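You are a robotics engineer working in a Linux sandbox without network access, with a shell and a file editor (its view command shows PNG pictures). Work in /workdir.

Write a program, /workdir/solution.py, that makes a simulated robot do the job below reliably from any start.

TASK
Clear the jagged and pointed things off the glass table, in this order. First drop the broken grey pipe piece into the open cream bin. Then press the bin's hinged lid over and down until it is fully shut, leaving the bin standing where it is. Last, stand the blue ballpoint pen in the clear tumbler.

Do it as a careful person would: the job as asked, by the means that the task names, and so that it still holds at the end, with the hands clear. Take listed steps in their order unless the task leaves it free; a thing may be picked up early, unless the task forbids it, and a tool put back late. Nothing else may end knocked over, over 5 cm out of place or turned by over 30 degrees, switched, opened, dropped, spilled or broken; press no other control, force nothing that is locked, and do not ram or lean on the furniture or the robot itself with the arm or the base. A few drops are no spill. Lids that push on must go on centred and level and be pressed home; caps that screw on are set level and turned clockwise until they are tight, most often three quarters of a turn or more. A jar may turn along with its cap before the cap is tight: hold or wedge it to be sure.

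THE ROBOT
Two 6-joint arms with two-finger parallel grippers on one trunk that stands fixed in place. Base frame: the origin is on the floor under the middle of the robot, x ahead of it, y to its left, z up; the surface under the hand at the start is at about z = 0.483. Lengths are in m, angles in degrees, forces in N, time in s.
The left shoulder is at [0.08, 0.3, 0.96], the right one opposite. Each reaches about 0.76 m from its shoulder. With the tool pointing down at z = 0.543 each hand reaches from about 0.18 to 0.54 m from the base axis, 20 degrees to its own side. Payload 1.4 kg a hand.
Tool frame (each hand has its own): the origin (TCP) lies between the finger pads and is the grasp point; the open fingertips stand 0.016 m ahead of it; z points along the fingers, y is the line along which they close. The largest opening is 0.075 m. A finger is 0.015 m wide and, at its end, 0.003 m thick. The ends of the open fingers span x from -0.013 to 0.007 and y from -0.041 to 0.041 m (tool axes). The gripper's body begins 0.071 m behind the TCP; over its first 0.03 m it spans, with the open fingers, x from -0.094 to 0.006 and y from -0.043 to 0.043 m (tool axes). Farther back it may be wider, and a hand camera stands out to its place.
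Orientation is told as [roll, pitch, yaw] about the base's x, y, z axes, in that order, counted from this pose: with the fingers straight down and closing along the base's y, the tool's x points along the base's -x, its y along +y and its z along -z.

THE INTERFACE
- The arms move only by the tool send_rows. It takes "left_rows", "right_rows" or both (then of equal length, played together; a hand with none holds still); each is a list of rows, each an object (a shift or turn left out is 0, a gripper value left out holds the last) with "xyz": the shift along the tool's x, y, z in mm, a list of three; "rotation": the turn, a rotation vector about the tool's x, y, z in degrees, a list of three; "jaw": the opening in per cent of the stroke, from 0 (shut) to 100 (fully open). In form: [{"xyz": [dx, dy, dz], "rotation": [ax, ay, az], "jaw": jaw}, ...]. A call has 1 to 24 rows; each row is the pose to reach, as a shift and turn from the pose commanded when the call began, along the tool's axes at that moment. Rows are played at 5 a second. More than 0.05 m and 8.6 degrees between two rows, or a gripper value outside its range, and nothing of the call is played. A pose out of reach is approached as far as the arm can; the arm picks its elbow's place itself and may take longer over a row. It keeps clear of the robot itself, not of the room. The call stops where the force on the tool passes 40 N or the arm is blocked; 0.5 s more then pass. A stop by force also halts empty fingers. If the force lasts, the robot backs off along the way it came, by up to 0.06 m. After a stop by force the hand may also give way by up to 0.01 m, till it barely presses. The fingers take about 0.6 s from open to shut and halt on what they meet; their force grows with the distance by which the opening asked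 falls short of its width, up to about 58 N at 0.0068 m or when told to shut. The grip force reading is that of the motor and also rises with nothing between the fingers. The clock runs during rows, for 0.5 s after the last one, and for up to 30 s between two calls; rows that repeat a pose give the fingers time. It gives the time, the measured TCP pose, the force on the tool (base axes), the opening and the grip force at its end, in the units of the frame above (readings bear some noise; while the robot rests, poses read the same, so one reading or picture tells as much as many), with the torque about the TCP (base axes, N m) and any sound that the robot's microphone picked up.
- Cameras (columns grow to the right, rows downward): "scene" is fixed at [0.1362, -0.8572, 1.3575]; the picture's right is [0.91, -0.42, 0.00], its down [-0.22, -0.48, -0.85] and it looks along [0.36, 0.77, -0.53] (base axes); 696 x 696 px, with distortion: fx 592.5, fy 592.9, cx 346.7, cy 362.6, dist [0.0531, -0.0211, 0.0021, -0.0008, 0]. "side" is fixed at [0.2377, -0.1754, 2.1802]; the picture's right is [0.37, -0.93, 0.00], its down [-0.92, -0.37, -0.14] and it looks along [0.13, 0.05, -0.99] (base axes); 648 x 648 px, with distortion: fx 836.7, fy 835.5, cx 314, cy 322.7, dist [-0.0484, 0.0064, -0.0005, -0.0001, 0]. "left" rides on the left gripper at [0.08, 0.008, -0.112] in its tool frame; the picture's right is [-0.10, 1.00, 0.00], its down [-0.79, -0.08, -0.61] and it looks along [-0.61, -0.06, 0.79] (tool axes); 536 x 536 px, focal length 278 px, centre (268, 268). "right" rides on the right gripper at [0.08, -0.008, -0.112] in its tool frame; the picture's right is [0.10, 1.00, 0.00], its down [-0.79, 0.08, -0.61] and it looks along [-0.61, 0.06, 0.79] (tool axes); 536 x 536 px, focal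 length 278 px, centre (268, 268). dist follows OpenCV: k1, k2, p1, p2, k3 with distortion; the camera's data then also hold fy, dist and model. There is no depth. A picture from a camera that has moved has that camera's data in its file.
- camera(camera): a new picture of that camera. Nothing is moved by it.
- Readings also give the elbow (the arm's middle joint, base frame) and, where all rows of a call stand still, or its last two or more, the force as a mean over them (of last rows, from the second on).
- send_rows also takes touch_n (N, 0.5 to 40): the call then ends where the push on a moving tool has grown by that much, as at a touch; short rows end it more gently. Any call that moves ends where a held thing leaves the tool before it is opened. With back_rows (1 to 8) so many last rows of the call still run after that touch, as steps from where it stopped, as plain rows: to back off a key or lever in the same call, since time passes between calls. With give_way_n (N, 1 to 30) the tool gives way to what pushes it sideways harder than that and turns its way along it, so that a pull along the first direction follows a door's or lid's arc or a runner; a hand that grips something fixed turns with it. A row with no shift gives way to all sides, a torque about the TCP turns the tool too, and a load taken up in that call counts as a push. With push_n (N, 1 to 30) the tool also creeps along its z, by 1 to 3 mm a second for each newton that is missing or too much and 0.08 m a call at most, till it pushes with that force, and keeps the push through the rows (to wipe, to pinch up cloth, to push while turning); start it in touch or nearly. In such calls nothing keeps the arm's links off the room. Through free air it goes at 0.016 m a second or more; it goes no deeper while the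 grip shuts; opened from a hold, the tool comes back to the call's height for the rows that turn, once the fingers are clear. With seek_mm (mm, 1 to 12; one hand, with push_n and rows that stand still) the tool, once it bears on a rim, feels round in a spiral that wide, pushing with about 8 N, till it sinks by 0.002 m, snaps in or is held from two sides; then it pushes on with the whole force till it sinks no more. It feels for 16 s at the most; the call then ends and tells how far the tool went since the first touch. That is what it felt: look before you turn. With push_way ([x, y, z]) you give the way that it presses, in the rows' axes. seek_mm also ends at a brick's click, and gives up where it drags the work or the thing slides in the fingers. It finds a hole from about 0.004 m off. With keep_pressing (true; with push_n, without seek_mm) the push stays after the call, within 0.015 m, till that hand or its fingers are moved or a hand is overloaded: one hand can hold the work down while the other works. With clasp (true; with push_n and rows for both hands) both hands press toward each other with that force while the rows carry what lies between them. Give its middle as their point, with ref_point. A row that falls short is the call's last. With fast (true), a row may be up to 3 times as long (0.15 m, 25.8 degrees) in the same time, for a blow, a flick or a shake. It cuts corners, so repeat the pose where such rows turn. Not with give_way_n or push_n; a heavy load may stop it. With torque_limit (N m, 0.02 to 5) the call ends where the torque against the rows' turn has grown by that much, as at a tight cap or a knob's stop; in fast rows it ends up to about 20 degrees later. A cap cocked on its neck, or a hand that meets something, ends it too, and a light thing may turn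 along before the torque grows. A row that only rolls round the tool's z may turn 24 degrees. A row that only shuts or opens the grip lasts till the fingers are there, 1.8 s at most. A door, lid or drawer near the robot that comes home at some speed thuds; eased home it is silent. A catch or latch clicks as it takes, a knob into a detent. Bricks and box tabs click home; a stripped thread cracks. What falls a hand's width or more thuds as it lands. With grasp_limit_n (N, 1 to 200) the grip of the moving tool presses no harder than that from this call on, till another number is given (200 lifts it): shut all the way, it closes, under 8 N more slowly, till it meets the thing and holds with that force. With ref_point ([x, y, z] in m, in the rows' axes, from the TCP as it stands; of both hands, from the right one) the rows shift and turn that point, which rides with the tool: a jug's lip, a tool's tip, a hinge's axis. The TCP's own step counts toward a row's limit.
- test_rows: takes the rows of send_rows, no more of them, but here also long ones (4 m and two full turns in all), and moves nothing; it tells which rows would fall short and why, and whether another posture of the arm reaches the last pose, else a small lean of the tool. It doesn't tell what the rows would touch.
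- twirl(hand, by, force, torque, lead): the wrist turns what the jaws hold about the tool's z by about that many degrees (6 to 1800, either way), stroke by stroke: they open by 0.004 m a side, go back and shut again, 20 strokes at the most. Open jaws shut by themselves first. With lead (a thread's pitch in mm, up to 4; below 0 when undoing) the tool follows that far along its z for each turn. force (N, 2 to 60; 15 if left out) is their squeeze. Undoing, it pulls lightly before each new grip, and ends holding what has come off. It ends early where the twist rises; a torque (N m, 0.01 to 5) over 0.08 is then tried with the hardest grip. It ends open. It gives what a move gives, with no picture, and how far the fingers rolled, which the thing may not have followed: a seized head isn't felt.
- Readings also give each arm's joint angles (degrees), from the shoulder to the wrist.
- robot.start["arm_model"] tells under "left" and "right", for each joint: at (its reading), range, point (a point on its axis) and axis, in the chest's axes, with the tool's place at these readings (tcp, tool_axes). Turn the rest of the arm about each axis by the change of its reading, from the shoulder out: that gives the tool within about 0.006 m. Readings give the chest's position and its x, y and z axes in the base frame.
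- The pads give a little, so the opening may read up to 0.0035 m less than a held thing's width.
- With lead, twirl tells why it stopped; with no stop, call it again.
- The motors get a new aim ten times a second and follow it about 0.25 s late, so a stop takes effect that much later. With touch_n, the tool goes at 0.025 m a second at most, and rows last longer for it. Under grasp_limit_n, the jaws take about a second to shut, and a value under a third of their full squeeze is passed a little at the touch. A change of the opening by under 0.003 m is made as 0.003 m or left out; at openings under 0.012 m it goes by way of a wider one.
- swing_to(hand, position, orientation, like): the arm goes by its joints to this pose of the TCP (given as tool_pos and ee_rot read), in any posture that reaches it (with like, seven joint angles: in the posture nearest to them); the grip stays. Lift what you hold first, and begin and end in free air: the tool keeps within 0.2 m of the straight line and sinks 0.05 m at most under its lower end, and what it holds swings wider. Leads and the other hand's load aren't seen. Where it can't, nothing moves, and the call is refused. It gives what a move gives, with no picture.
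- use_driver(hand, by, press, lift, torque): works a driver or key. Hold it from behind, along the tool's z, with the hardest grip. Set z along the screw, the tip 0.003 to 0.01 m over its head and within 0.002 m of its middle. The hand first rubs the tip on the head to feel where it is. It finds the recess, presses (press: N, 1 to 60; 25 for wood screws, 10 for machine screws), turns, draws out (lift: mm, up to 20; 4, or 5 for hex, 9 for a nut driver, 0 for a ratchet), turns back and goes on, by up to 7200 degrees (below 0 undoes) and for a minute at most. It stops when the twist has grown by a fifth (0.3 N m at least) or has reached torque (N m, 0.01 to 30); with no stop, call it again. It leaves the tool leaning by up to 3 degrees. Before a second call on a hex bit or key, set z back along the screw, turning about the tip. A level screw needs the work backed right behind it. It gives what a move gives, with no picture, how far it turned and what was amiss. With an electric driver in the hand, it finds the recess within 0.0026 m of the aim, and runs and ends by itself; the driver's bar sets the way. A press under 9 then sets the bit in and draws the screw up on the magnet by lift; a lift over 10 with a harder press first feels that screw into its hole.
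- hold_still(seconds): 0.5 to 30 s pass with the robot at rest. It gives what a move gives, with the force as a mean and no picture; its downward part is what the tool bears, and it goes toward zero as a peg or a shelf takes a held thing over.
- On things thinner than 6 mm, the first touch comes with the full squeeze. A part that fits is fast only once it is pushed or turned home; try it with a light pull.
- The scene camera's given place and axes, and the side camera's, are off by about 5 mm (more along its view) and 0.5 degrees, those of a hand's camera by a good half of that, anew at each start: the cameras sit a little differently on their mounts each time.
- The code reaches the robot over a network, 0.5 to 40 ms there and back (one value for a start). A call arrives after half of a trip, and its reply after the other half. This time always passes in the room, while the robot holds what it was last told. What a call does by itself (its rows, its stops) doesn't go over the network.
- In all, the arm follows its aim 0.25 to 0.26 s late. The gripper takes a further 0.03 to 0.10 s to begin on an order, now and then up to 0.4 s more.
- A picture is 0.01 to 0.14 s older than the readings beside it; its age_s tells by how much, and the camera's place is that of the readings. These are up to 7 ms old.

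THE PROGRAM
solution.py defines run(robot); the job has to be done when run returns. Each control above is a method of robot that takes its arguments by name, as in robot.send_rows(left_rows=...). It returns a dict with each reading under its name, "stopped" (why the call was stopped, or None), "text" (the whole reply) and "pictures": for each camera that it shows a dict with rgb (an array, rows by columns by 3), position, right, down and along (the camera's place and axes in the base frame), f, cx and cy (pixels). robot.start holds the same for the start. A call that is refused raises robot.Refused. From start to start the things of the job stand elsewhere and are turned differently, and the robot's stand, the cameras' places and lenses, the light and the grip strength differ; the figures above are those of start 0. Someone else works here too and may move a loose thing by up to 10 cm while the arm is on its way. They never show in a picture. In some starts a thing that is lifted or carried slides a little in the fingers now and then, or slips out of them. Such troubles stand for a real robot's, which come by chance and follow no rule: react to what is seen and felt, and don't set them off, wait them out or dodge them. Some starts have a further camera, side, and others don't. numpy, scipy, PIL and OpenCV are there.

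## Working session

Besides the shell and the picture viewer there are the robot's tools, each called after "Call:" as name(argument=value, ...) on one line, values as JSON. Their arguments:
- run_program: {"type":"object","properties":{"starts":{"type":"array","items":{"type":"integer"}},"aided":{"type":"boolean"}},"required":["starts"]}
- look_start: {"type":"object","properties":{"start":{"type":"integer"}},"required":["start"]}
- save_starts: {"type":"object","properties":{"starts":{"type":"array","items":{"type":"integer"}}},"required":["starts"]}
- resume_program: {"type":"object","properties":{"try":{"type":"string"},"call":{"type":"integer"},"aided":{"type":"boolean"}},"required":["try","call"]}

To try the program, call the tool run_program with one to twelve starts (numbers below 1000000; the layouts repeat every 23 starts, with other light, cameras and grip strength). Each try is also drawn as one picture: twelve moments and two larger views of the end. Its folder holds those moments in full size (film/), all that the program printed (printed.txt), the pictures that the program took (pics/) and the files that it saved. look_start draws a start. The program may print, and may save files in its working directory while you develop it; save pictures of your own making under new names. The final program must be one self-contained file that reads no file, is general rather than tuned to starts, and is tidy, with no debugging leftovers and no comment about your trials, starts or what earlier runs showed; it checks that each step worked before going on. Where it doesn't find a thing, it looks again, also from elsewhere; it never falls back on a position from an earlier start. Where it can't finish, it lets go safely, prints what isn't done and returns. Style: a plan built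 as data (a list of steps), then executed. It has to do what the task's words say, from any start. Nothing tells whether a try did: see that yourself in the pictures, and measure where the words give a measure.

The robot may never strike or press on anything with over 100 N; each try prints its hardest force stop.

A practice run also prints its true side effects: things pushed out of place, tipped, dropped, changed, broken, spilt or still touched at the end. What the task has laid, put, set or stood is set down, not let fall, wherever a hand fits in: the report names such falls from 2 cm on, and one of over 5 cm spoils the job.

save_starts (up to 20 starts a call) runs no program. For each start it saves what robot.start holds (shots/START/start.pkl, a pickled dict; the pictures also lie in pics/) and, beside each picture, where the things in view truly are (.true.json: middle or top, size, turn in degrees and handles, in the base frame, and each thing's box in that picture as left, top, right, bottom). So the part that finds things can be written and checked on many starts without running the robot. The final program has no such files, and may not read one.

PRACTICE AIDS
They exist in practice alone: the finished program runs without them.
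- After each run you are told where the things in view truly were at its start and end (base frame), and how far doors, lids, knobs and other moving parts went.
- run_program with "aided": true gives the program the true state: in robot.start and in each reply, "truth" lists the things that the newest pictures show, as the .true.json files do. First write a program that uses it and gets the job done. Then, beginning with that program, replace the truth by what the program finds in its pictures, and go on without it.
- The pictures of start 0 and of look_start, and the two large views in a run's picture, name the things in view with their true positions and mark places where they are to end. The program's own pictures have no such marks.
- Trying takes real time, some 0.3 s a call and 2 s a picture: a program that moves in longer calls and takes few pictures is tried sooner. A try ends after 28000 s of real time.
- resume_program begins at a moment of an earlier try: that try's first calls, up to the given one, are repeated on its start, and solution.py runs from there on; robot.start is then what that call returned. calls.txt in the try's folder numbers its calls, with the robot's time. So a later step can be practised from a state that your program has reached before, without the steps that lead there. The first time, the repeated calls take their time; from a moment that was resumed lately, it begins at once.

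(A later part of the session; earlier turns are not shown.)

```bash
cd /workdir; r=$(ls -d runs/* | tail -1); cut -c1-220 $r/printed.txt | sed -n '/take_pen/,$p'
```

```text
===== take_pen
find tumbler [0.264 0.035 0.483] ERR [  5.  -3. -12.] yaw -0/138 tilt None
find pen [0.314 0.127 0.488] ERR [ 3. -4. -0.] yaw 171/172 tilt 7
best 0.0762 no hand can get at the pen
grasp left [-0.048  0.     0.013] 0.03 [-0.138  0.021 -0.99 ] [[-27.443  93.804  52.51   41.261  -2.58  -18.698]]
play left 2 p [0.216 0.485 0.864] err [-1.  -2.3 -1. ] [-0.2  0.3  0. ] F [1.6 1.2 0. ] o 0.0296 None ([], 95.5)
play left 20 p [0.378 0.119 0.602] err [3.3 1.5 2.5] [-0.  -0.3 -0.2] F [-4.9  2.6  2.8] o 0.0296 None ([], 100.0)
close pen [0.921 0.76  0.407 0.369]
  moved [-6.795  1.26  -0.   ] bias [ 6.76  -1.63  -0.065] [-0.001 -0.038  0.122] ERR [-4. -2. -0.] yaw 172/172 tilt 7
play left 3 p [0.367 0.118 0.572] err [ 5.9 -0.9  4.8] [-0.1 -0.6 -0.5] F [0.4 0.  0.5] o 0.0296 None ([], 101.6)
play left 1 p [0.365 0.12  0.57 ] err [ 6.  -1.2  4.2] [-0.1 -0.8 -0.5] F [0.5 0.4 0.6] o 0.0296 None ([], 102.3)
reach [ 0.6 -0.7 -0.2] [-0.  -0.2 -0. ]
close pen [0.926 0.716 0.425 0.415]
  moved [-4.282  2.114 -0.   ] bias [ 4.662 -2.573  0.251] [-0.039 -0.088  0.136] ERR [-2. -1. -0.] yaw 172/172 tilt 7
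play left 3 p [0.359 0.123 0.539] err [2.9 0.1 3.7] [ 0.1 -0.3 -0.1] F [-5.2  1.5  4.7] o 0.0296 None ([], 103.7)
play left 1 p [0.362 0.12  0.539] err [ 3.8 -1.7  2.9] [-0.1 -0.6  0.1] F [ 0.2 -0.3  0.6] o 0.0296 None ([], 104.5)
reach [ 0.2 -1.5 -0.9] [-0.2 -0.2  0.3]
close pen [0.158 0.15  0.132 0.131]
TROUBLE the pen is no longer where it was seen
play left 4 p [0.365 0.119 0.601] err [-1.  -0.4 -7.3] [ 0.2  0.4 -0. ] F [ 4.4 -3.  -4.7] o 0.0296 None ([], 106.1)
play left 19 p [0.219 0.488 0.864] err [ 1.8  0.4 -1.1] [ 0.1 -0.2  0.2] F [ 3.5  2.6 -0.5] o 0.0296 None ([], 110.5)
===== take_pen
find tumbler [0.264 0.035 0.483] ERR [  5.  -3. -12.] yaw 0/138 tilt None
find pen [0.369 0.059 0.488] ERR [ 3. -4. -0.] yaw 163/164 tilt 7
best 0.0725 no hand can get at the pen
grasp left [-0.046 -0.002  0.013] 0.03 [-0.05  -0.166 -0.985] [[-30.363 101.403  30.812  45.4    -9.714 -13.868]]
play left 2 p [0.218 0.487 0.864] err [ 0.6 -0.5 -1.2] [-0.1  0.1  0.2] F [ 1.4  0.9 -0.4] o 0.0296 None ([], 123.5)
play left 22 p [0.418 0.066 0.603] err [-1.3  0.8  3.5] [-0.  -0.4 -0.2] F [-7.   3.5  3.6] o 0.0296 None ([], 128.4)
close pen [0.859 0.357 0.355 0.268]
  moved [-6.997  2.764  0.   ] bias [ 6.042 -2.379 -0.78 ] [0.391 0.713 0.009] ERR [-4. -1. -0.] yaw 163/164 tilt 7
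play left 3 p [0.414 0.063 0.571] err [1.6 1.6 4. ] [ 0.4 -0.   0. ] F [-3.7  2.3  4.4] o 0.0296 None ([], 129.8)
play left 1 p [0.414 0.06  0.568] err [3.7 0.  1.6] [-0.1 -0.4  0.1] F [ 3.8 -1.9 -3.3] o 0.0296 None ([], 130.6)
play left 1 p [0.409 0.063 0.566] err [ 1.   1.7 -2.3] [-0.  -0.1  0.2] F [ 6.4 -2.8 -5.1] o 0.0296 None ([], 131.3)
reach [-2.2  1.4 -4.3] [0.  0.2 0. ]
close pen [0.917 0.404 0.394 0.351]
  moved [3.978 3.118 0.   ] bias [ 0.052 -2.5   -4.262] [ 0.319 -2.248 -0.002] ERR [ 7. -1. -0.] yaw 164/164 tilt 7
play left 2 p [0.418 0.056 0.549] err [ 3.4 -0.5  3.1] [-0.1 -0.8 -0.3] F [-4.7  3.   4. ] o 0.0296 None ([], 132.5)
play left 1 p [0.417 0.057 0.545] err [ 3.6 -1.2  3.1] [-0.1 -0.6 -0.5] F [-0.6  0.   1.4] o 0.0296 None ([], 133.4)
reach [ 0.7 -1.1  1.1] [-0.1  0.  -0.3]
close pen [0.838 0.361 0.332 0.304]
  moved [-3.239  3.804  0.   ] bias [ 1.711 -3.26  -1.002] [0.461 0.785 0.069] ERR [-0. -0. -0.] yaw 164/164 tilt 7
play left 3 p [0.413 0.054 0.517] err [ 3.5 -0.8  3.5] [-0.4 -0.2 -0.2] F [-5.   3.6  6.1] o 0.0296 None ([], 134.9)
reach [-0.1  0.4  0.3] [-0.3  0.5  0.3]
play left 3 p [0.413 0.052 0.503] err [ 4.2 -0.2  4.4] [-0.5 -0.4 -0.3] F [-3.   1.7  3.2] o 0.0296 None ([], 136.0)
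play left 8 p [0.413 0.052 0.502] err [ 4.4 -0.4  4. ] [-0.1  0.5 -0.2] F [-4.4  3.8  8. ] o 0.0296 None ([], 138.1)
snap left [('broken', [0.519, -0.157, 0.534], -88.0, 169), ('ballpo', [0.366, 0.063, 0.488], 164.0, 7)]
play left 2 p [0.416 0.051 0.501] err [ 7.2 -1.7  3. ] [-0.3 -0.4 -0.2] F [-0.5  1.7  5.8] o 0.0112 None ([], 139.3)
play left 6 p [0.413 0.053 0.547] err [ -3.3   2.6 -13.9] [0.4 0.6 0. ] F [ 6.3 -3.7 -5.8] o 0.0112 None ([], 141.0)
snap left [('broken', [0.519, -0.157, 0.534], -88.0, 169), ('ballpo', [0.363, 0.067, 0.533], 163.0, 8)]
===== stand_pen
find tumbler [0.263 0.038 0.483] ERR [  4.   0. -46.] yaw 0/138 tilt 0
best 0.0423 the pen cannot be brought into the tumbler
insertion [[-36.104  46.213 127.931 -33.106 -58.46   46.503]
 [-33.015  74.818 114.197 -43.8   -60.315  51.356]
 [-23.65   52.285 124.445 -15.394 -64.576  69.494]]
play left 17 p [0.255 0.006 0.716] err [  1.4   2.3 -10.6] [0.6 0.4 0.8] F [ 2.9 -0.2 -3.6] o 0.0112 None ([], 146.6)
best 0.054 the other hand cannot watch the tumbler
play right 2 p [ 0.218 -0.486  0.858] err [ 1.   1.2 -7.3] [0.4 0.6 0.1] F [0.1 0.3 0.2] o 0.075 None ([], 148.6)
play right 24 p [ 0.318 -0.115  0.801] err [ 5.5  1.7 -3.3] [ 0.9 -0.6 -0.7] F [1.  0.6 3.4] o 0.075 None ([], 154.3)
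play right 1 p [ 0.309 -0.115  0.791] err [ 5.   1.9 -3.1] [ 0.6 -0.6 -0.6] F [0.  0.8 0.9] o 0.075 None ([], 155.1)
snap left [('broken', [0.519, -0.157, 0.534], -88.0, 169), ('ballpo', [0.26, 0.018, 0.665], 73.0, 62)]
close tumbler [0.615 0.185 0.118 0.11 ]
  moved [-5.471  7.32  -0.   ] bias [ 4.939 -7.126 -6.145] [-2.338  4.803 -0.585] ERR [ -2.   7. -46.] yaw 0/138 tilt 0
watch [0.866 0.863 0.859 0.561]
  pen [0.271 0.002 0.672] [ 0.103  0.554 -0.826] swung [ 9.754 -0.905  0.606] bias [ 13.966 -18.614   0.12 ] ERR [ 11. -16.   7.] yaw 79/73 tilt 62
best -0.0021 the pen cannot be brought into the tumbler
TROUBLE the pen cannot be brought into the tumbler
play left 2 p [0.255 0.006 0.716] err [  1.    2.3 -10.5] [0.6 0.4 0.8] F [ 1.  -0.6 -2.9] o 0.0112 None ([], 156.6)
play left 2 p [0.254 0.009 0.756] err [-0.9  2.3 -9.7] [-0.  -0.2  0.1] F [ 1.1 -1.9 -5.8] o 0.0112 None ([], 157.5)
play right 24 p [ 0.225 -0.479  0.855] err [ 3.1  2.9 -8.5] [0.7 0.1 0.6] F [ 1.2  0.5 -1.4] o 0.075 None ([], 163.3)
play right 1 p [ 0.22  -0.485  0.856] err [ 2.2  2.9 -9.5] [1.  0.3 0.8] F [ 1.9  0.1 -2.8] o 0.075 None ([], 164.0)
find tumbler [0.264 0.029 0.483] ERR [  5.  -9. -46.] yaw 0/138 tilt 0
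best 0.0565 there is no free spot on the table
play left 24 p [ 0.374 -0.047  0.56 ] err [ 3.2 -0.1 -3.8] [-0.6 -0.4 -0.2] F [-3.   4.   4.9] o 0.0112 None ([], 171.1)
play left 5 p [ 0.371 -0.045  0.509] err [ 0.   2.  -4.4] [-0.1  0.1 -0.2] F [-3.   3.2  4.3] o 0.0112 None ([], 172.7)
play left 8 p [ 0.376 -0.05   0.5  ] err [  5.1  -3.3 -13.2] [-0.7 -0.3 -0.2] F [-3.4  3.1  7.2] o 0.0112 None ([], 174.8)
play left 2 p [ 0.386 -0.059  0.504] err [ 14.6 -12.1  -9.5] [-2.5 -2.  -0. ] F [-2.2  2.4  5.3] o 0.0401 None ([], 175.9)
play left 4 p [ 0.378 -0.05   0.545] err [ -3.2   4.5 -28.2] [0.4 0.4 0.2] F [ 2.8 -2.2 -4.4] o 0.0403 None ([], 177.3)
play left 24 p [0.287 0.474 0.818] err [  2.6   2.4 -27.1] [0.1 0.1 0. ] F [ 3.5  3.1 -1.6] o 0.0403 None ([], 182.6)
play left 3 p [0.219 0.491 0.839] err [  1.8   3.9 -26.2] [ 0.3 -0.1  0.3] F [ 3.   2.1 -0.6] o 0.0403 None ([], 183.8)
===== take_pen
find tumbler [0.265 0.035 0.483] ERR [  6.  -3. -12.] yaw -0/138 tilt None
find pen [ 0.344 -0.091  0.488] ERR [ 2. -3. -0.] yaw -138/-138 tilt 7
best 0.077 no hand can get at the pen
grasp right [-0.046  0.     0.013] 0.03 [ 0.  0. -1.] [[37.491 94.997 45.97  39.033  0.    -4.45 ]]
play right 2 p [ 0.22  -0.486  0.857] err [ 2.5  1.2 -8.5] [0.7 0.2 0.5] F [ 2.  -0.6 -1.3] o 0.0301 None ([], 198.5)
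play right 24 p [ 0.424 -0.004  0.828] err [ 0.5 -3.6 -3.7] [ 0.5 -0.1 -0.4] F [-3.3 -3.6  0.4] o 0.0301 None ([], 204.4)
play right 9 p [ 0.381 -0.058  0.601] err [3.6 2.3 0.1] [ 0.8 -0.4 -0.5] F [-2.4 -0.9  2.2] o 0.0301 None ([], 206.7)
close pen [0.939 0.667 0.586 0.409]
  moved [-5.458 26.148 -0.   ] bias [  2.247 -29.043  -3.141] [-1.805  1.973 -0.058] ERR [-4. 23. -0.] yaw -136/-138 tilt 7
play right 4 p [ 0.373 -0.032  0.572] err [ 2.   0.7 -1.6] [ 0.3  0.1 -0.1] F [-3.1 -4.   2.3] o 0.0301 None ([], 208.4)
reach [-1.5 -1.6 -1.7] [-0.5  0.5  0.4]
close pen [0.928 0.703 0.432 0.413]
  moved [-9.38  27.216 -0.   ] bias [  5.791 -31.905  -3.005] [-2.371  2.131 -0.071] ERR [-8. 24. -0.] yaw -137/-138 tilt 7
play right 3 p [ 0.374 -0.027  0.544] err [ 4.7  1.2 -1.5] [ 0.1 -0.2  0.2] F [-4.1 -3.9  3. ] o 0.0301 None ([], 209.8)
reach [2.6 0.5 0.1] [-0.2 -0.3  0.3]
close pen [0.899 0.701 0.356 0.353]
  moved [-10.266  27.706  -0.   ] bias [  7.41  -32.057  -3.197] [-2.219  1.873 -0.15 ] ERR [-9. 25. -0.] yaw -137/-138 tilt 7
play right 3 p [ 0.368 -0.028  0.518] err [ 3.2  0.7 -2.3] [ 0.1 -0.4  0.1] F [-2.7 -4.2  4.5] o 0.0301 None ([], 211.3)
reach [-1.5 -0.5 -0.8] [ 0.1 -0.2 -0.1]
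play right 3 p [ 0.37  -0.026  0.503] err [ 4.5  1.7 -2.5] [ 0.4 -0.8  0.1] F [-3.9 -3.5  5.3] o 0.0301 None ([], 212.5)
play right 8 p [ 0.37  -0.026  0.496] err [ 5.   2.4 -9.3] [-0.1 -0.2  0.1] F [-5.1 -5.3 10.3] o 0.0301 None ([], 214.6)
snap right [('ballpo', [0.342, -0.088, 0.488], -138.0, 7)]
play right 2 p [ 0.373 -0.026  0.496] err [ 7.2  1.9 -9.5] [-0.6 -0.5  0.2] F [-2.9 -3.8  7.4] o 0.0116 None ([], 215.8)
play right 5 p [ 0.371 -0.029  0.53 ] err [ -1.3  -3.3 -26.1] [-0.3  0.2 -0. ] F [ 3.9  2.8 -4. ] o 0.0116 None ([], 217.3)
snap right [('ballpo', [0.34, -0.089, 0.52], -138.0, 7)]
===== stand_pen
find tumbler [0.263 0.035 0.483] ERR [  4.  -3. -46.] yaw 0/138 tilt 0
best 0.0493 the pen cannot be brought into the tumbler
insertion [[ 46.337  50.185 117.816 -37.435  51.286 -33.743]
 [ 43.91   76.545 105.225 -49.126  53.101 -36.371]
 [ 36.349  55.812 119.932 -35.015  58.305 -46.14 ]]
play right 15 p [0.259 0.069 0.707] err [  5.2  -0.3 -19.4] [ 0.2 -1.  -0.8] F [0.1 1.1 0.1] o 0.0116 None ([], 222.6)
best 0.0582 the other hand cannot watch the tumbler
play left 2 p [0.219 0.49  0.839] err [  1.3   2.8 -26.3] [0.2 0.1 0.2] F [ 0.5  1.  -0.8] o 0.075 None ([], 224.4)
play left 18 p [0.337 0.162 0.701] err [  1.1   1.1 -24.3] [ 0.2 -0.5 -0. ] F [-0.2  0.  -0.2] o 0.075 None ([], 228.5)
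snap right [('ballpo', [0.269, 0.034, 0.64], -88.0, 67)]
close tumbler [ 0.775  0.102  0.073 -0.013]
  moved [ 3.353  3.896 -0.   ] bias [ -1.887  -3.134 -11.268] [ 2.26  -2.177 -0.1  ] ERR [  8.   1. -46.] yaw 0/138 tilt 0
watch [0.637 0.564 0.373 0.322]
  pen [0.278 0.038 0.638] [ 0.132 -0.408 -0.903] swung [-1.071 -0.925  0.262] bias [ 14.948 -23.445 -22.37 ] ERR [ 8.  4. -2.] yaw -72/-88 tilt 67
best 0.0476 the pen cannot be brought into the tumbler
play right 5 p [0.233 0.092 0.744] err [ -0.8  -0.6 -24. ] [-0.1  0.1  0.1] F [ 2.1  1.6 -3.8] o 0.0116 None ([], 230.7)
play right 1 p [0.236 0.091 0.745] err [ -2.3  -2.1 -26.6] [-0.4  0.6  0.4] F [-0.2  1.1 -1.1] o 0.0116 None ([], 231.5)
play right 1 p [0.238 0.092 0.748] err [ -2.4  -2.1 -26.4] [-0.7  0.4  0.2] F [ 1.2  0.8 -4.1] o 0.0116 None ([], 232.3)
reach [-0.7 -0.3 -0.6] [-0.4  0.  -0.1]
close tumbler [ 0.797 -0.063 -0.07  -0.097]
  moved [ 4.623  4.551 -0.   ] bias [ -2.695  -2.951 -11.465] [ 2.125 -2.338 -0.046] ERR [  9.   2. -46.] yaw -0/138 tilt 0
watch [0.811 0.727 0.604 0.594]
  pen [0.248 0.043 0.667] [ 0.225  0.108 -0.968] swung [27.776 -5.951  5.791] bias [  2.493 -65.202 -30.991] ERR [  1. -15. -12.] yaw 26/-91 tilt 68
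best 0.0527 the pen cannot be brought into the tumbler
play right 4 p [0.246 0.09  0.765] err [ -3.5  -5.2 -27.9] [-0.5  0.5  0.4] F [-0.3 -0.7 -3.8] o 0.0116 None ([], 234.4)
play right 1 p [0.249 0.093 0.768] err [ -1.6  -4.7 -26.4] [-0.3  0.4  0.5] F [ 0.7 -1.1 -2.7] o 0.0116 None ([], 235.1)
reach [ 1.6 -0.1  1.1] [ 0.2 -0.1  0.2]
play right 8 p [0.252 0.096 0.689] err [ -2.1  -1.  -19.4] [-0.   0.2  0.4] F [-1.4 -1.5  4.8] o 0.0116 None ([], 237.2)
play right 1 p [0.253 0.094 0.684] err [ -1.5  -0.1 -19. ] [-0.1  0.2  0.1] F [-0.4 -0.3  2.5] o 0.0116 None ([], 238.0)
reach [0.5 1.7 1.8] [ 0.  -0.1 -0.3]
close tumbler [ 0.751  0.061 -0.058 -0.061]
  moved [ 4.485  4.217 -0.   ] bias [ -2.591  -2.745 -11.967] [ 1.945 -2.312 -0.051] ERR [  9.   1. -46.] yaw -0/138 tilt 0
watch [0.654 0.643 0.4   0.383]
  pen [0.258 0.049 0.599] [ 0.041  0.    -0.999] swung [2.12  5.461 0.088] bias [  5.889 -56.626 -33.134] ERR [  3.  -5. -19.] yaw 0/-105 tilt 64
play right 3 p [0.252 0.084 0.655] err [  1.1   0.4 -18.1] [ 0.  -0.3 -0.3] F [-3.1 -0.6 -0.9] o 0.0116 None ([], 239.7)
reach [2.5 0.5 0.8] [ 0.1 -0.5 -0.3]
close tumbler [ 0.738 -0.05  -0.058 -0.07 ]
  moved [ 4.091  4.915 -0.   ] bias [ -2.23   -3.175 -10.961] [ 2.311 -2.196 -0.04 ] ERR [  8.   2. -46.] yaw -0/138 tilt 0
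watch [0.653 0.647 0.398 0.362]
  pen [0.254 0.019 0.563] [ 0.07  -0.148 -0.987] swung [-8.533 -1.293 -0.409] bias [  1.587 -68.511 -40.473] ERR [ -0. -25. -27.] yaw -65/-104 tilt 64
play right 2 p [0.252 0.084 0.654] err [  1.8   0.8 -18.8] [ 0.  -0.5 -0.1] F [-0.7 -0.1  2.6] o 0.0355 None ([], 241.4)
play right 9 p [0.261 0.052 0.739] err [  0.8   1.  -24.7] [-0.2 -0.2 -0.3] F [ 0.8  1.3 -4.5] o 0.0355 None ([], 243.7)
reach [-1.   0.2 -5.9] [-0.2  0.3 -0.1]
snap left [('ballpo', [0.26, 0.049, 0.551], -113.0, 116)]
===== clear_hands
play right 24 p [ 0.257 -0.465  0.84 ] err [  4.4  -2.4 -23.7] [-0.1  0.1  0.5] F [ 3.  -1.8 -0.9] o 0.0355 None ([], 249.6)
play right 2 p [ 0.221 -0.488  0.842] err [  3.9  -0.6 -23.5] [0.1 0.1 0.5] F [ 2.6 -1.3  0.4] o 0.0355 None ([], 250.5)
play left 18 p [0.22  0.487 0.839] err [  2.5  -0.9 -25.9] [-0.3 -0.  -0.7] F [ 2.1  0.1 -1.1] o 0.075 None ([], 254.6)
```

```bash
cd /workdir; ls; wc -l src/*.py; cat src/10_head.py src/30_arm.py
```

```text
dev
pics
runs
shots
solution.py
src
start0
  119 src/10_head.py
  205 src/20_kin.py
  103 src/30_arm.py
  231 src/40_vision.py
  194 src/50_shapes.py
   44 src/60_bin.py
  194 src/70_plans.py
  353 src/80_job.py
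 1443 total
"""Drop the broken pipe piece in the bin, shut the bin's lid, stand the pen in the tumbler."""
import itertools
import math
from dataclasses import dataclass, replace

import cv2
import numpy as np
from scipy import ndimage, optimize
from scipy.spatial.transform import Rotation

UP = np.array([0.0, 0.0, 1.0])
TOOL_DOWN = np.diag([-1.0, 1.0, -1.0])
TABLE = 0.483
STROKE = 0.075
FINGERTIP = 0.016


class Trouble(Exception):
    """A step did not work out; it may be tried again."""


# ---------------------------------------------------------------- geometry

def unit(v):
    v = np.asarray(v, float)
    return v / np.linalg.norm(v, axis=-1, keepdims=True)


def heading(degrees):
    a = np.radians(degrees)
    return np.stack([np.cos(a), np.sin(a), 0 * a], -1)


def bearing(v):
    return math.degrees(math.atan2(v[1], v[0]))


def turn(rotation_vector):
    return Rotation.from_rotvec(np.radians(rotation_vector)).as_matrix()


def turn_of(matrix):
    return np.degrees(Rotation.from_matrix(matrix).as_rotvec())


def axes_from(y, z):
    """Axes (as columns) with this z and with y as near to the given one as may be."""
    z = unit(z)
    x = unit(np.cross(y, z))
    return np.stack([x, np.cross(z, x), z], -1)


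def dot(a, b):
    return (a * b).sum(-1)


@dataclass
class Pose:
    p: np.ndarray
    R: np.ndarray

    def __matmul__(self, other):
        return Pose(self.p + self.R @ other.p, self.R @ other.R)

    def inverse(self):
        return Pose(-self.R.T @ self.p, self.R.T)

    def place(self, points):
        return self.p + np.asarray(points) @ self.R.T

    def shifted(self, by):
        return Pose(self.p + by, self.R)

    def backed(self, by):
        return self.shifted(-by * self.R[:, 2])

    def near(self, other, distance, degrees):
        return (np.linalg.norm(self.p - other.p) < distance
                and (self.R * other.R).sum() > 1 + 2 * math.cos(math.radians(degrees)))

    def line_to(self, goal, step, angle_step):
        """Poses from just after this one up to the goal."""
        w = turn_of(self.R.T @ goal.R)
        n = max(1, math.ceil(max(np.linalg.norm(goal.p - self.p) / step, np.linalg.norm(w) / angle_step)))
        return [Pose(self.p + (goal.p - self.p) * k / n, self.R @ turn(w * k / n)) for k in range(1, n + 1)]


def rounded_distance(*beyond):
    """Signed distance to a solid, from how far a point lies beyond each pair of its faces."""
    beyond = np.stack(beyond)
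    return np.linalg.norm(np.maximum(beyond, 0), axis=0) + np.minimum(beyond.max(0), 0)


def cylinder(centre, axis, radius, half_length):
    def distance(points):
        d = points - centre
        along = d @ axis
        across = np.sqrt(np.maximum(dot(d, d) - along ** 2, 0))
        return rounded_distance(across - radius, np.abs(along) - half_length)
    return distance


def box(centre, half_size, axes=np.eye(3)):
    def distance(points):
        return rounded_distance(*np.moveaxis(np.abs((points - centre) @ axes) - half_size, -1, 0))
    return distance


def balls(centres, radii):
    def distance(points):
        return (np.linalg.norm(points[..., None, :] - centres, axis=-1) - radii).min(-1)
    return distance


def segment_distance(points, a, b):
    t = np.clip(dot(points - a, b - a) / dot(b - a, b - a), 0, 1)
    return np.linalg.norm(points - a - t[..., None] * (b - a), axis=-1)


# ---------------------------------------------------------------- moving an arm

NO_BIAS = Pose(np.zeros(3), np.eye(3))


def eye_of(picture):
    return Pose(np.array(picture['position']), np.stack([picture[k] for k in ('right', 'down', 'along')], 1))


class Arm:
    """One arm: its last readings, the pose that it was last told, and its moves."""

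    def __init__(self, robot, side):
        self.robot, self.side = robot, side
        self.linkage = Linkage(robot.start, side)
        self.load = np.zeros((0, 4))
        self.read(robot.start)
        self.told = self.pose
        self.bias = NO_BIAS
        self.mount = self.pose.inverse() @ eye_of(robot.start['pictures'][side])
        self.rest = np.array([50 if side == 'left' else -50, 5, 112, 58, 0, 0], float)

    def read(self, reply):
        tilt = Rotation.from_euler('xyz', reply[self.side + '_ee_rot'], degrees=True).as_matrix()
        self.pose = Pose(np.array(reply[self.side + '_tool_pos']), tilt @ TOOL_DOWN)
        self.opening = reply[self.side + '_opening']
        self.force = np.array(reply[self.side + '_contact_force'])
        self.moved_at = reply['clock']
        self.reply = reply

    @property
    def posture(self):
        return self.linkage.postures([self.told])[0]

    def shape(self):
        return np.vstack([hand_balls(self.opening), self.load])

    def balls(self, postures=None, loaded=True):
        """Centres and radii of balls over the arm, as it stands or in all of these postures."""
        hand = self.shape() if loaded else hand_balls(self.opening)
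        centres, radii, _ = self.linkage.balls(self.posture if postures is None else postures, hand)
        return centres.reshape(-1, 3), np.tile(radii, len(centres))

    def play(self, poses, jaw=None, **options):
        """Runs through the poses."""
        for first in range(0, len(poses), 24):
            part = poses[first:first + 24]
            steps = [self.told.inverse() @ pose for pose in part]
            rows = [{'xyz': (1000 * s.p).tolist(), 'rotation': turn_of(s.R).tolist()} for s in steps]
            if jaw is not None:
                rows = [dict(row, jaw=100 * jaw / STROKE) for row in rows]
            self.read(self.robot.send_rows(**{self.side + '_rows': rows}, **options))
            stopped = self.reply['stopped']
            astray = np.linalg.norm(self.pose.p - part[-1].p) > 0.05
            self.told = self.pose if stopped else part[-1]
            DBG('play', self.side, len(part), 'p', self.pose.p, 'err', np.round(1000 * (self.pose.p - part[-1].p), 1), np.round(turn_of(self.pose.R @ part[-1].R.T), 1), 'F', self.force, 'o', self.opening, stopped, extra(self.reply))
            if stopped or astray:
                raise Trouble(f'the {self.side} arm stopped: {stopped or "it fell short"}')

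    def line(self, goal, step=0.02, **options):
        self.play(self.told.line_to(goal, step, 250 * step), **options)

    def grip(self, opening, **options):
        self.play([self.told] * 2, jaw=opening, **options)

    def press(self, way, force):
        """Creeps along the way till the tool presses with about that force."""
        self.play([self.told] * 8, push_n=force, push_way=(self.told.R.T @ way).tolist())

    @property
    def true_pose(self):
        return Pose(self.pose.p + self.bias.p, self.bias.R @ self.pose.R)

    def note_eye(self, eye):
        """Learns from where the hand's camera truly is how the tool differs from its readings."""
        true = eye @ self.mount.inverse()
        self.bias = Pose(true.p - self.pose.p, true.R @ self.pose.R.T)

    def reach(self, goal, within=0.003):
        """Brings the tool truly to the goal, making up for its bias and for the sag of the joints."""
        aim = Pose(goal.p - self.bias.p, self.bias.R.T @ goal.R)
        for gain in (1.0, 0.8, 0.8):
            twist = turn(gain * turn_of(aim.R @ self.pose.R.T))
            self.line(Pose(self.told.p + gain * (aim.p - self.pose.p), twist @ self.told.R), 0.012)
            if np.linalg.norm(aim.p - self.pose.p) < within:
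                break
        DBG('reach', np.round(1000 * (self.pose.p - aim.p), 1), np.round(turn_of(self.pose.R @ aim.R.T), 1))

    def follow(self, way, step=0.03):
        """Runs along a chain of postures, slowly at both ends."""
        dense = np.vstack([np.linspace(a, b, int(np.abs(b - a).max() * 4) + 2) for a, b in zip(way, way[1:])])
        p, axes, _ = self.linkage.forward(dense)
        turned = np.degrees(Rotation.from_matrix(axes[:-1].transpose(0, 2, 1) @ axes[1:]).magnitude())
        cost = np.maximum.reduce([np.linalg.norm(np.diff(p, axis=0), axis=1) / step, turned / (230 * step),
                                  np.abs(np.diff(dense, axis=0)).max(1) / (230 * step)])
        total = np.r_[0, np.cumsum(cost)]
        n = math.ceil(total[-1]) + 1
        marks = (np.r_[np.arange(n - 1) + 0.5, n - 1] / max(n - 1, 1)) * total[-1] if n > 1 else total[-1:]
        picks = np.minimum(np.searchsorted(total, marks), len(dense) - 1)
        self.bias = NO_BIAS
        self.play([Pose(p[k], axes[k]) for k in picks])
```

```bash
cd /workdir; cat src/80_job.py
```

```text
# ---------------------------------------------------------------- the job

FIXED_DOUBT, HAND_DOUBT = (0.004, 0.4), (0.008, 3.5)
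WORK_AREA = (0.16, -0.42), (0.62, 0.28)
BIN_AREA = (0.3, -0.55), (0.8, 0.3)
OVERVIEWS = [(0.33, -0.17), (0.36, 0.07), (0.3, -0.32), (0.5, 0.05), (0.25, -0.03)]
IN_THE_AIR = np.array([0.03, 0.03, 0.015, 12, 12, 12])
ARM_ERROR = 0.045
LID_SHUT = 6


def best(options, complaint):
    """The option with the highest merit, without that merit."""
    merit, *choice = max(options, key=lambda option: option[0])
    DBG('best', merit, complaint)
    if merit < 0:
        raise Trouble(complaint)
    return choice


@dataclass
class Load:
    """What a hand holds: the thing's pose in the tool frame, and the tool's pose when it took it."""
    arm: Arm
    shape: object
    held: Pose
    source: Pose


class Job:
    """What is known of the table, and the skills that the plan calls on."""

    def __init__(self, robot):
        self.robot = robot
        self.arms = [Arm(robot, side) for side in ('left', 'right')]
        self.fixed = [name for name in robot.start['pictures'] if name not in ('left', 'right')]
        self.bin = None
        self.places = {}
        self.load = None

    def other(self, arm):
        return next(a for a in self.arms if a is not arm)

    # ---- moving

    def room(self, arm, ignore=(), alone=False):
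        """The arm's space. Alone, it takes the other arm to be at rest."""
        other = self.other(arm)
        solids = SURROUNDINGS + [balls(*other.balls(other.rest if alone else None))]
        if DRUM not in ignore:
            solids += self.bin.body() + self.bin.cover(self.bin.lid)
        solids += [shape.solid(pose) for shape, pose in self.places.items() if shape not in ignore]
        return Space(arm.linkage, solids, arm.shape())

    def travel(self, arm, posture):
        if np.abs(posture - arm.posture).max() > 1:
            way = self.room(arm).path(arm.posture, posture)
            if way is None:
                raise Trouble(f'the {arm.side} arm has no free way')
            arm.follow(way)

    def go(self, arm, pose):
        self.travel(arm, arm.linkage.postures([pose])[0])

    def park(self, arm):
        self.travel(arm, arm.rest)

    def clear_hands(self):
        for arm in sorted(self.arms, key=lambda a: -a.moved_at):
            self.park(arm)

    # ---- looking

    def view(self, camera, hide_bin=True):
        """A new picture, with what the robot and the bin cover left out."""
        reply = self.robot.camera(camera=camera)
        DBG_TRUTH(reply)
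        view = View(reply['pictures'][camera], FIXED_DOUBT if camera in self.fixed else HAND_DOUBT)
        for arm in self.arms:
            if arm.side == camera:
                for corners in hand_hulls(arm.opening):
                    view.hide(arm.pose.place(corners))
            elif camera in self.fixed and not len(arm.load):
                view.hide_balls(*arm.balls())
        return view

    def find_bin(self, views):
        foot = agreed(DRUM, [search(DRUM, view, *BIN_AREA, DRUM.rests) for view in views])
        if foot and self.bin and self.bin.lid < LID_OPEN:
            self.bin = replace(self.bin, foot=foot.p)
        elif foot:
            fronts = np.arange(0, 360, 4.0)
            scores = lid_scores([Bin(foot.p, front) for front in fronts], views)
            if max(scores) > 0.3:
                self.bin = Bin(foot.p, fronts[np.argmax(scores)])
            DBG('bin', foot.p, fronts[np.argmax(scores)], max(scores), DBG_ERR(DRUM, foot))

    def find(self, shape, views):
        place = agreed(shape, [search(shape, view, *WORK_AREA, shape.rests) for view in views])
        DBG('find', shape.name, place and place.p, place and DBG_ERR(shape, place))
        if place:
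            self.places[shape] = place
        return place

    def glance(self, shapes):
        """Finds the bin and the things with the fixed cameras. Gives the things that they miss."""
        views = [self.view(camera) for camera in self.fixed]
        self.find_bin(views)
        if not self.bin:
            return shapes
        for view, corners in itertools.product(views, self.bin.hulls()):
            view.hide(corners)
        return [shape for shape in shapes if not self.find(shape, views)]

    def survey(self, *wanted):
        """Finds the bin, the tumbler and the wanted things, if need be with the arms aside or with a hand's camera."""
        missing = self.glance([TUMBLER, *wanted])
        if not self.bin:
            for arm in self.arms:
                arm.follow([arm.posture, np.r_[arm.posture[0], arm.rest[1:]], arm.rest])
        elif missing:
            self.clear_hands()
        missing = missing and self.glance(missing)
        if not self.bin:
            raise Trouble('the bin is not in sight')
        for spot in OVERVIEWS:
            if missing:
                arm = self.look_from_above(np.array([*spot, TABLE]))
                view = self.view(arm.side)
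                missing = [shape for shape in missing if not self.find(shape, [view])]
        if missing:
            raise Trouble(' and '.join(f'the {shape.name}' for shape in missing) + ' could not be found')

    def look_from_above(self, target):
        pose, arm = best([(*viewpoint(self.room(arm, alone=True), arm.mount, [target], 70, 0.25), arm) for arm in self.arms],
                         'no hand can look there')
        self.park(self.other(arm))
        self.go(arm, pose)
        return arm

    def look_closely(self, arm, shape, view):
        """Finds the thing near its known place in the arm's view and learns the arm's bias from it. Gives the true eye."""
        last = self.places[shape]
        eye = arm.true_pose @ arm.mount
        rests = [rest for rest in shape.rests if rest.near(last, 9, 20)]
        seen = search(shape, view, last.p[:2] - ARM_ERROR, last.p[:2] + ARM_ERROR, rests, eye)
        DBG('close', shape.name, np.array([s.score for s in seen[:4]]))
        if not seen or seen[0].score < shape.chance + 0.05 or not seen[0].pose.near(last, ARM_ERROR, 20):
            raise Trouble(f'the {shape.name} is no longer where it was seen')
        DBG_DRAW(shape, view, seen[0])
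        self.places[shape] = Pose(last.p, seen[0].pose.R)
        eye = seen[0].eye.shifted(last.p - seen[0].pose.p)
        arm.note_eye(eye)
        DBG('  moved', 1000 * (seen[0].pose.p - last.p), 'bias', 1000 * arm.bias.p, turn_of(arm.bias.R), DBG_ERR(shape, seen[0].pose))
        return eye

    # ---- taking and leaving things

    def approach(self, shape, choose):
        """Brings the hand that suits best, guided by its camera, to just short of its grasp."""
        grasp, arm = best([(*choose(arm), arm) for arm in self.arms], f'no hand can get at the {shape.name}')
        DBG('grasp', arm.side, grasp.tool.p, grasp.opening, (self.places[shape] @ grasp.tool).R[:, 2], arm.linkage.postures([self.places[shape] @ grasp.tool]))
        self.park(self.other(arm))
        arm.grip(grasp.opening)
        self.go(arm, first_look(self.room(arm), self.places[shape] @ grasp.tool, grasp.opening))
        for back in (0.07, 0.04, 0.015):
            self.look_closely(arm, shape, self.view(arm.side))
            arm.reach((self.places[shape] @ grasp.tool).backed(back))
        return arm, grasp

    def lift(self, arm, shape, grasp):
        """Shuts the fingers on the thing and lifts it."""
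        arm.grip(0)
        self.load = Load(arm, shape, grasp.tool.inverse(), arm.pose)
        self.check_grip()
        arm.load = load_balls(shape, self.load.held)
        self.places.pop(shape)
        arm.line(arm.pose.shifted(0.06 * UP), 0.012)
        DBG_SNAP(self, arm.side)

    def check_grip(self):
        if self.load.arm.opening < self.load.shape.thinnest:
            raise Trouble(f'the {self.load.shape.name} is not between the fingers')

    def let_go(self, opening):
        arm, self.load = self.load.arm, None
        arm.load = arm.load[:0]
        arm.grip(opening)

    def recover(self):
        """Lays down what is held and takes the hands out of the way."""
        if self.load:
            arm = self.load.arm
            arm.grip(0)
            if arm.opening >= self.load.shape.thinnest:
                self.lay_down()
            self.let_go(0.04)
        for arm in self.arms:
            if arm.pose.p[2] < TABLE + 0.09:
                arm.line(arm.pose.shifted(0.04 * UP).backed(0.03))
        if self.bin:
            self.clear_hands()

    def lay_down(self):
        arm = self.load.arm
        if arm.pose.p[2] < TABLE + 0.25:
            arm.line(arm.pose.shifted(0.05 * UP))
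        self.park(self.other(arm))
        self.glance([TUMBLER])
        pose, = best([free_spot(self.room(arm), self.load.source, load_balls(self.load.shape, self.load.held))],
                     'there is no free spot on the table')
        self.go(arm, pose.shifted(0.06 * UP))
        arm.line(pose.shifted(0.01 * UP), 0.01)
        arm.press(-UP, 2)

    # ---- the pipe piece

    def take_pipe(self):
        def choose(arm):
            room = self.room(arm, [PIPE], alone=True)
            merit, grasp = pipe_grasp(room, self.places[PIPE])
            return (merit if merit < 0 else min(merit, 1.2 * drop_pose(room, self.bin, grasp.tool.inverse())[0])), grasp

        self.survey(PIPE)
        arm, grasp = self.approach(PIPE, choose)
        arm.line(arm.told.backed(-0.015), 0.006)
        DBG_SNAP(self, arm.side)
        self.lift(arm, PIPE, grasp)

    def drop_pipe(self):
        arm = self.load.arm
        self.glance([])
        pose, = best([drop_pose(self.room(arm), self.bin, self.load.held)], 'the pipe piece cannot be brought over the bin')
        self.go(arm, pose)
        self.check_grip()
        DBG_SNAP(self, 'scene')
        DBG_SNAP(self, arm.side)
        self.let_go(STROKE)
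        DBG_SNAP(self, arm.side)

    # ---- the lid

    def lid_angle(self):
        angles = np.r_[0, 3, 6, 10:LID_OPEN:6, LID_OPEN]
        scores = lid_scores([replace(self.bin, lid=angle) for angle in angles], [self.view(camera) for camera in self.fixed])
        DBG('lid', np.round(scores, 2), DBG_LID())
        return angles[np.argmax(scores)]

    def push_lid(self, first, last):
        stroke, arm = best([(*lid_stroke(self.room(arm, [DRUM], alone=True), self.bin, first, last), arm)
                            for arm in self.arms], 'no hand can get at the lid')
        DBG('stroke', arm.side, first, last, arm.linkage.postures([stroke[0], stroke[-1]]))
        self.park(self.other(arm))
        arm.grip(0)
        self.go(arm, stroke[0])
        self.bin = replace(self.bin, lid=last)
        arm.play(stroke)
        if last == 0:
            arm.press(-UP, 8)
        arm.line(stroke[-1].shifted(0.06 * self.bin.lid_pose(last).R[:, 2]))
        self.park(arm)

    def shut_lid(self):
        self.glance([])
        for _ in range(5):
            last = 0 if self.bin.lid < 55 else self.bin.lid - 45
            self.push_lid(self.bin.lid + 13, last)
            self.bin = replace(self.bin, lid=self.lid_angle())
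            if last == 0 and self.bin.lid <= LID_SHUT:
                return
        raise Trouble('the lid does not stay shut')

    # ---- the pen

    def take_pen(self):
        self.survey(PEN)
        arm, grasp = self.approach(PEN, lambda arm: pen_grasp(
            self.room(arm, [PEN, TUMBLER], alone=True), self.places[PEN], self.places[TUMBLER]))
        arm.line(arm.told.backed(-0.015), 0.006)
        arm.press(-UP, 3)
        DBG_SNAP(self, arm.side)
        self.lift(arm, PEN, grasp)

    def watch_pen(self, watcher):
        """Sees how the held pen lies to the tumbler; learns from it the holding arm's bias and the pen's turn in the fingers."""
        arm, held = self.load.arm, self.load.held
        view = self.view(watcher.side)
        eye = self.look_closely(watcher, TUMBLER, view)
        view.settle(eye)
        grip = np.array([held.inverse().p[0], 0, 0])
        expected = arm.true_pose @ held
        sight = unit(expected.p - eye.p)
        rests = [Pose(expected.p * UP, turn(angle * sight) @ expected.R) for angle in range(-32, 33, 4)]
        seen = search(PEN, view, expected.p[:2] - 0.06, expected.p[:2] + 0.06, rests, give=IN_THE_AIR)
        DBG('watch', np.array([s.score for s in seen[:4]]))
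        if not seen or seen[0].score < PEN.chance:
            return False
        DBG_DRAW(PEN, view, seen[0])
        pen = seen[0].pose
        swung = turn(np.degrees(np.cross(expected.R[:, 0], pen.R[:, 0])))
        axes = arm.true_pose.R.T @ swung @ expected.R
        self.load.held = Pose(held.place(grip) - axes @ grip, axes)
        arm.bias = arm.bias.shifted(pen.place(grip) - expected.place(grip))
        arm.load = load_balls(PEN, self.load.held)
        DBG('  pen', pen.p, pen.R[:, 0], 'swung', turn_of(swung), 'bias', 1000 * arm.bias.p, DBG_ERR(PEN, pen))
        return True

    def plan_insertion(self, like=None):
        return best([insertion(self.room(self.load.arm, [TUMBLER]), self.places[TUMBLER], self.load.held, like)],
                    'the pen cannot be brought into the tumbler')[0]

    def stand_pen(self):
        arm = self.load.arm
        watcher = self.other(arm)
        self.glance([TUMBLER])
        over, inside, away = self.plan_insertion()
        DBG('insertion', arm.linkage.postures([over, inside, away]))
        self.go(arm, over)
        room = self.room(watcher, [TUMBLER])
        room.solids.append(balls(*arm.balls(arm.linkage.postures([inside, away]), loaded=False)))
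        tumbler = self.places[TUMBLER]
        pose, = best([viewpoint(room, watcher.mount, [tumbler.p + 0.06 * UP, tumbler.p + 0.18 * UP], 30, 0.16)],
                     'the other hand cannot watch the tumbler')
        watcher.grip(STROKE)
        self.go(watcher, pose)
        DBG_SNAP(self, arm.side)
        for _ in range(2):
            self.watch_pen(watcher)
            over, inside, away = self.plan_insertion(over.R)
            arm.reach(over)
        arm.reach(inside.shifted(0.03 * UP))
        self.watch_pen(watcher)
        arm.reach(inside)
        self.watch_pen(watcher)
        self.check_grip()
        self.let_go(0.035)
        arm.reach(away, 0.02)
        DBG_SNAP(self, watcher.side)


def run(robot):
    DBG_TRUTH(robot.start)
    job = Job(robot)
    for steps in ((Job.take_pipe, Job.drop_pipe), (Job.shut_lid,), (Job.take_pen, Job.stand_pen), (Job.clear_hands,)):
        for attempt in range(3):
            try:
                for step in steps:
                    DBG('=====', step.__name__)
                    step(job)
                break
            except Trouble as trouble:
                print('TROUBLE', trouble)
                job.recover()
```

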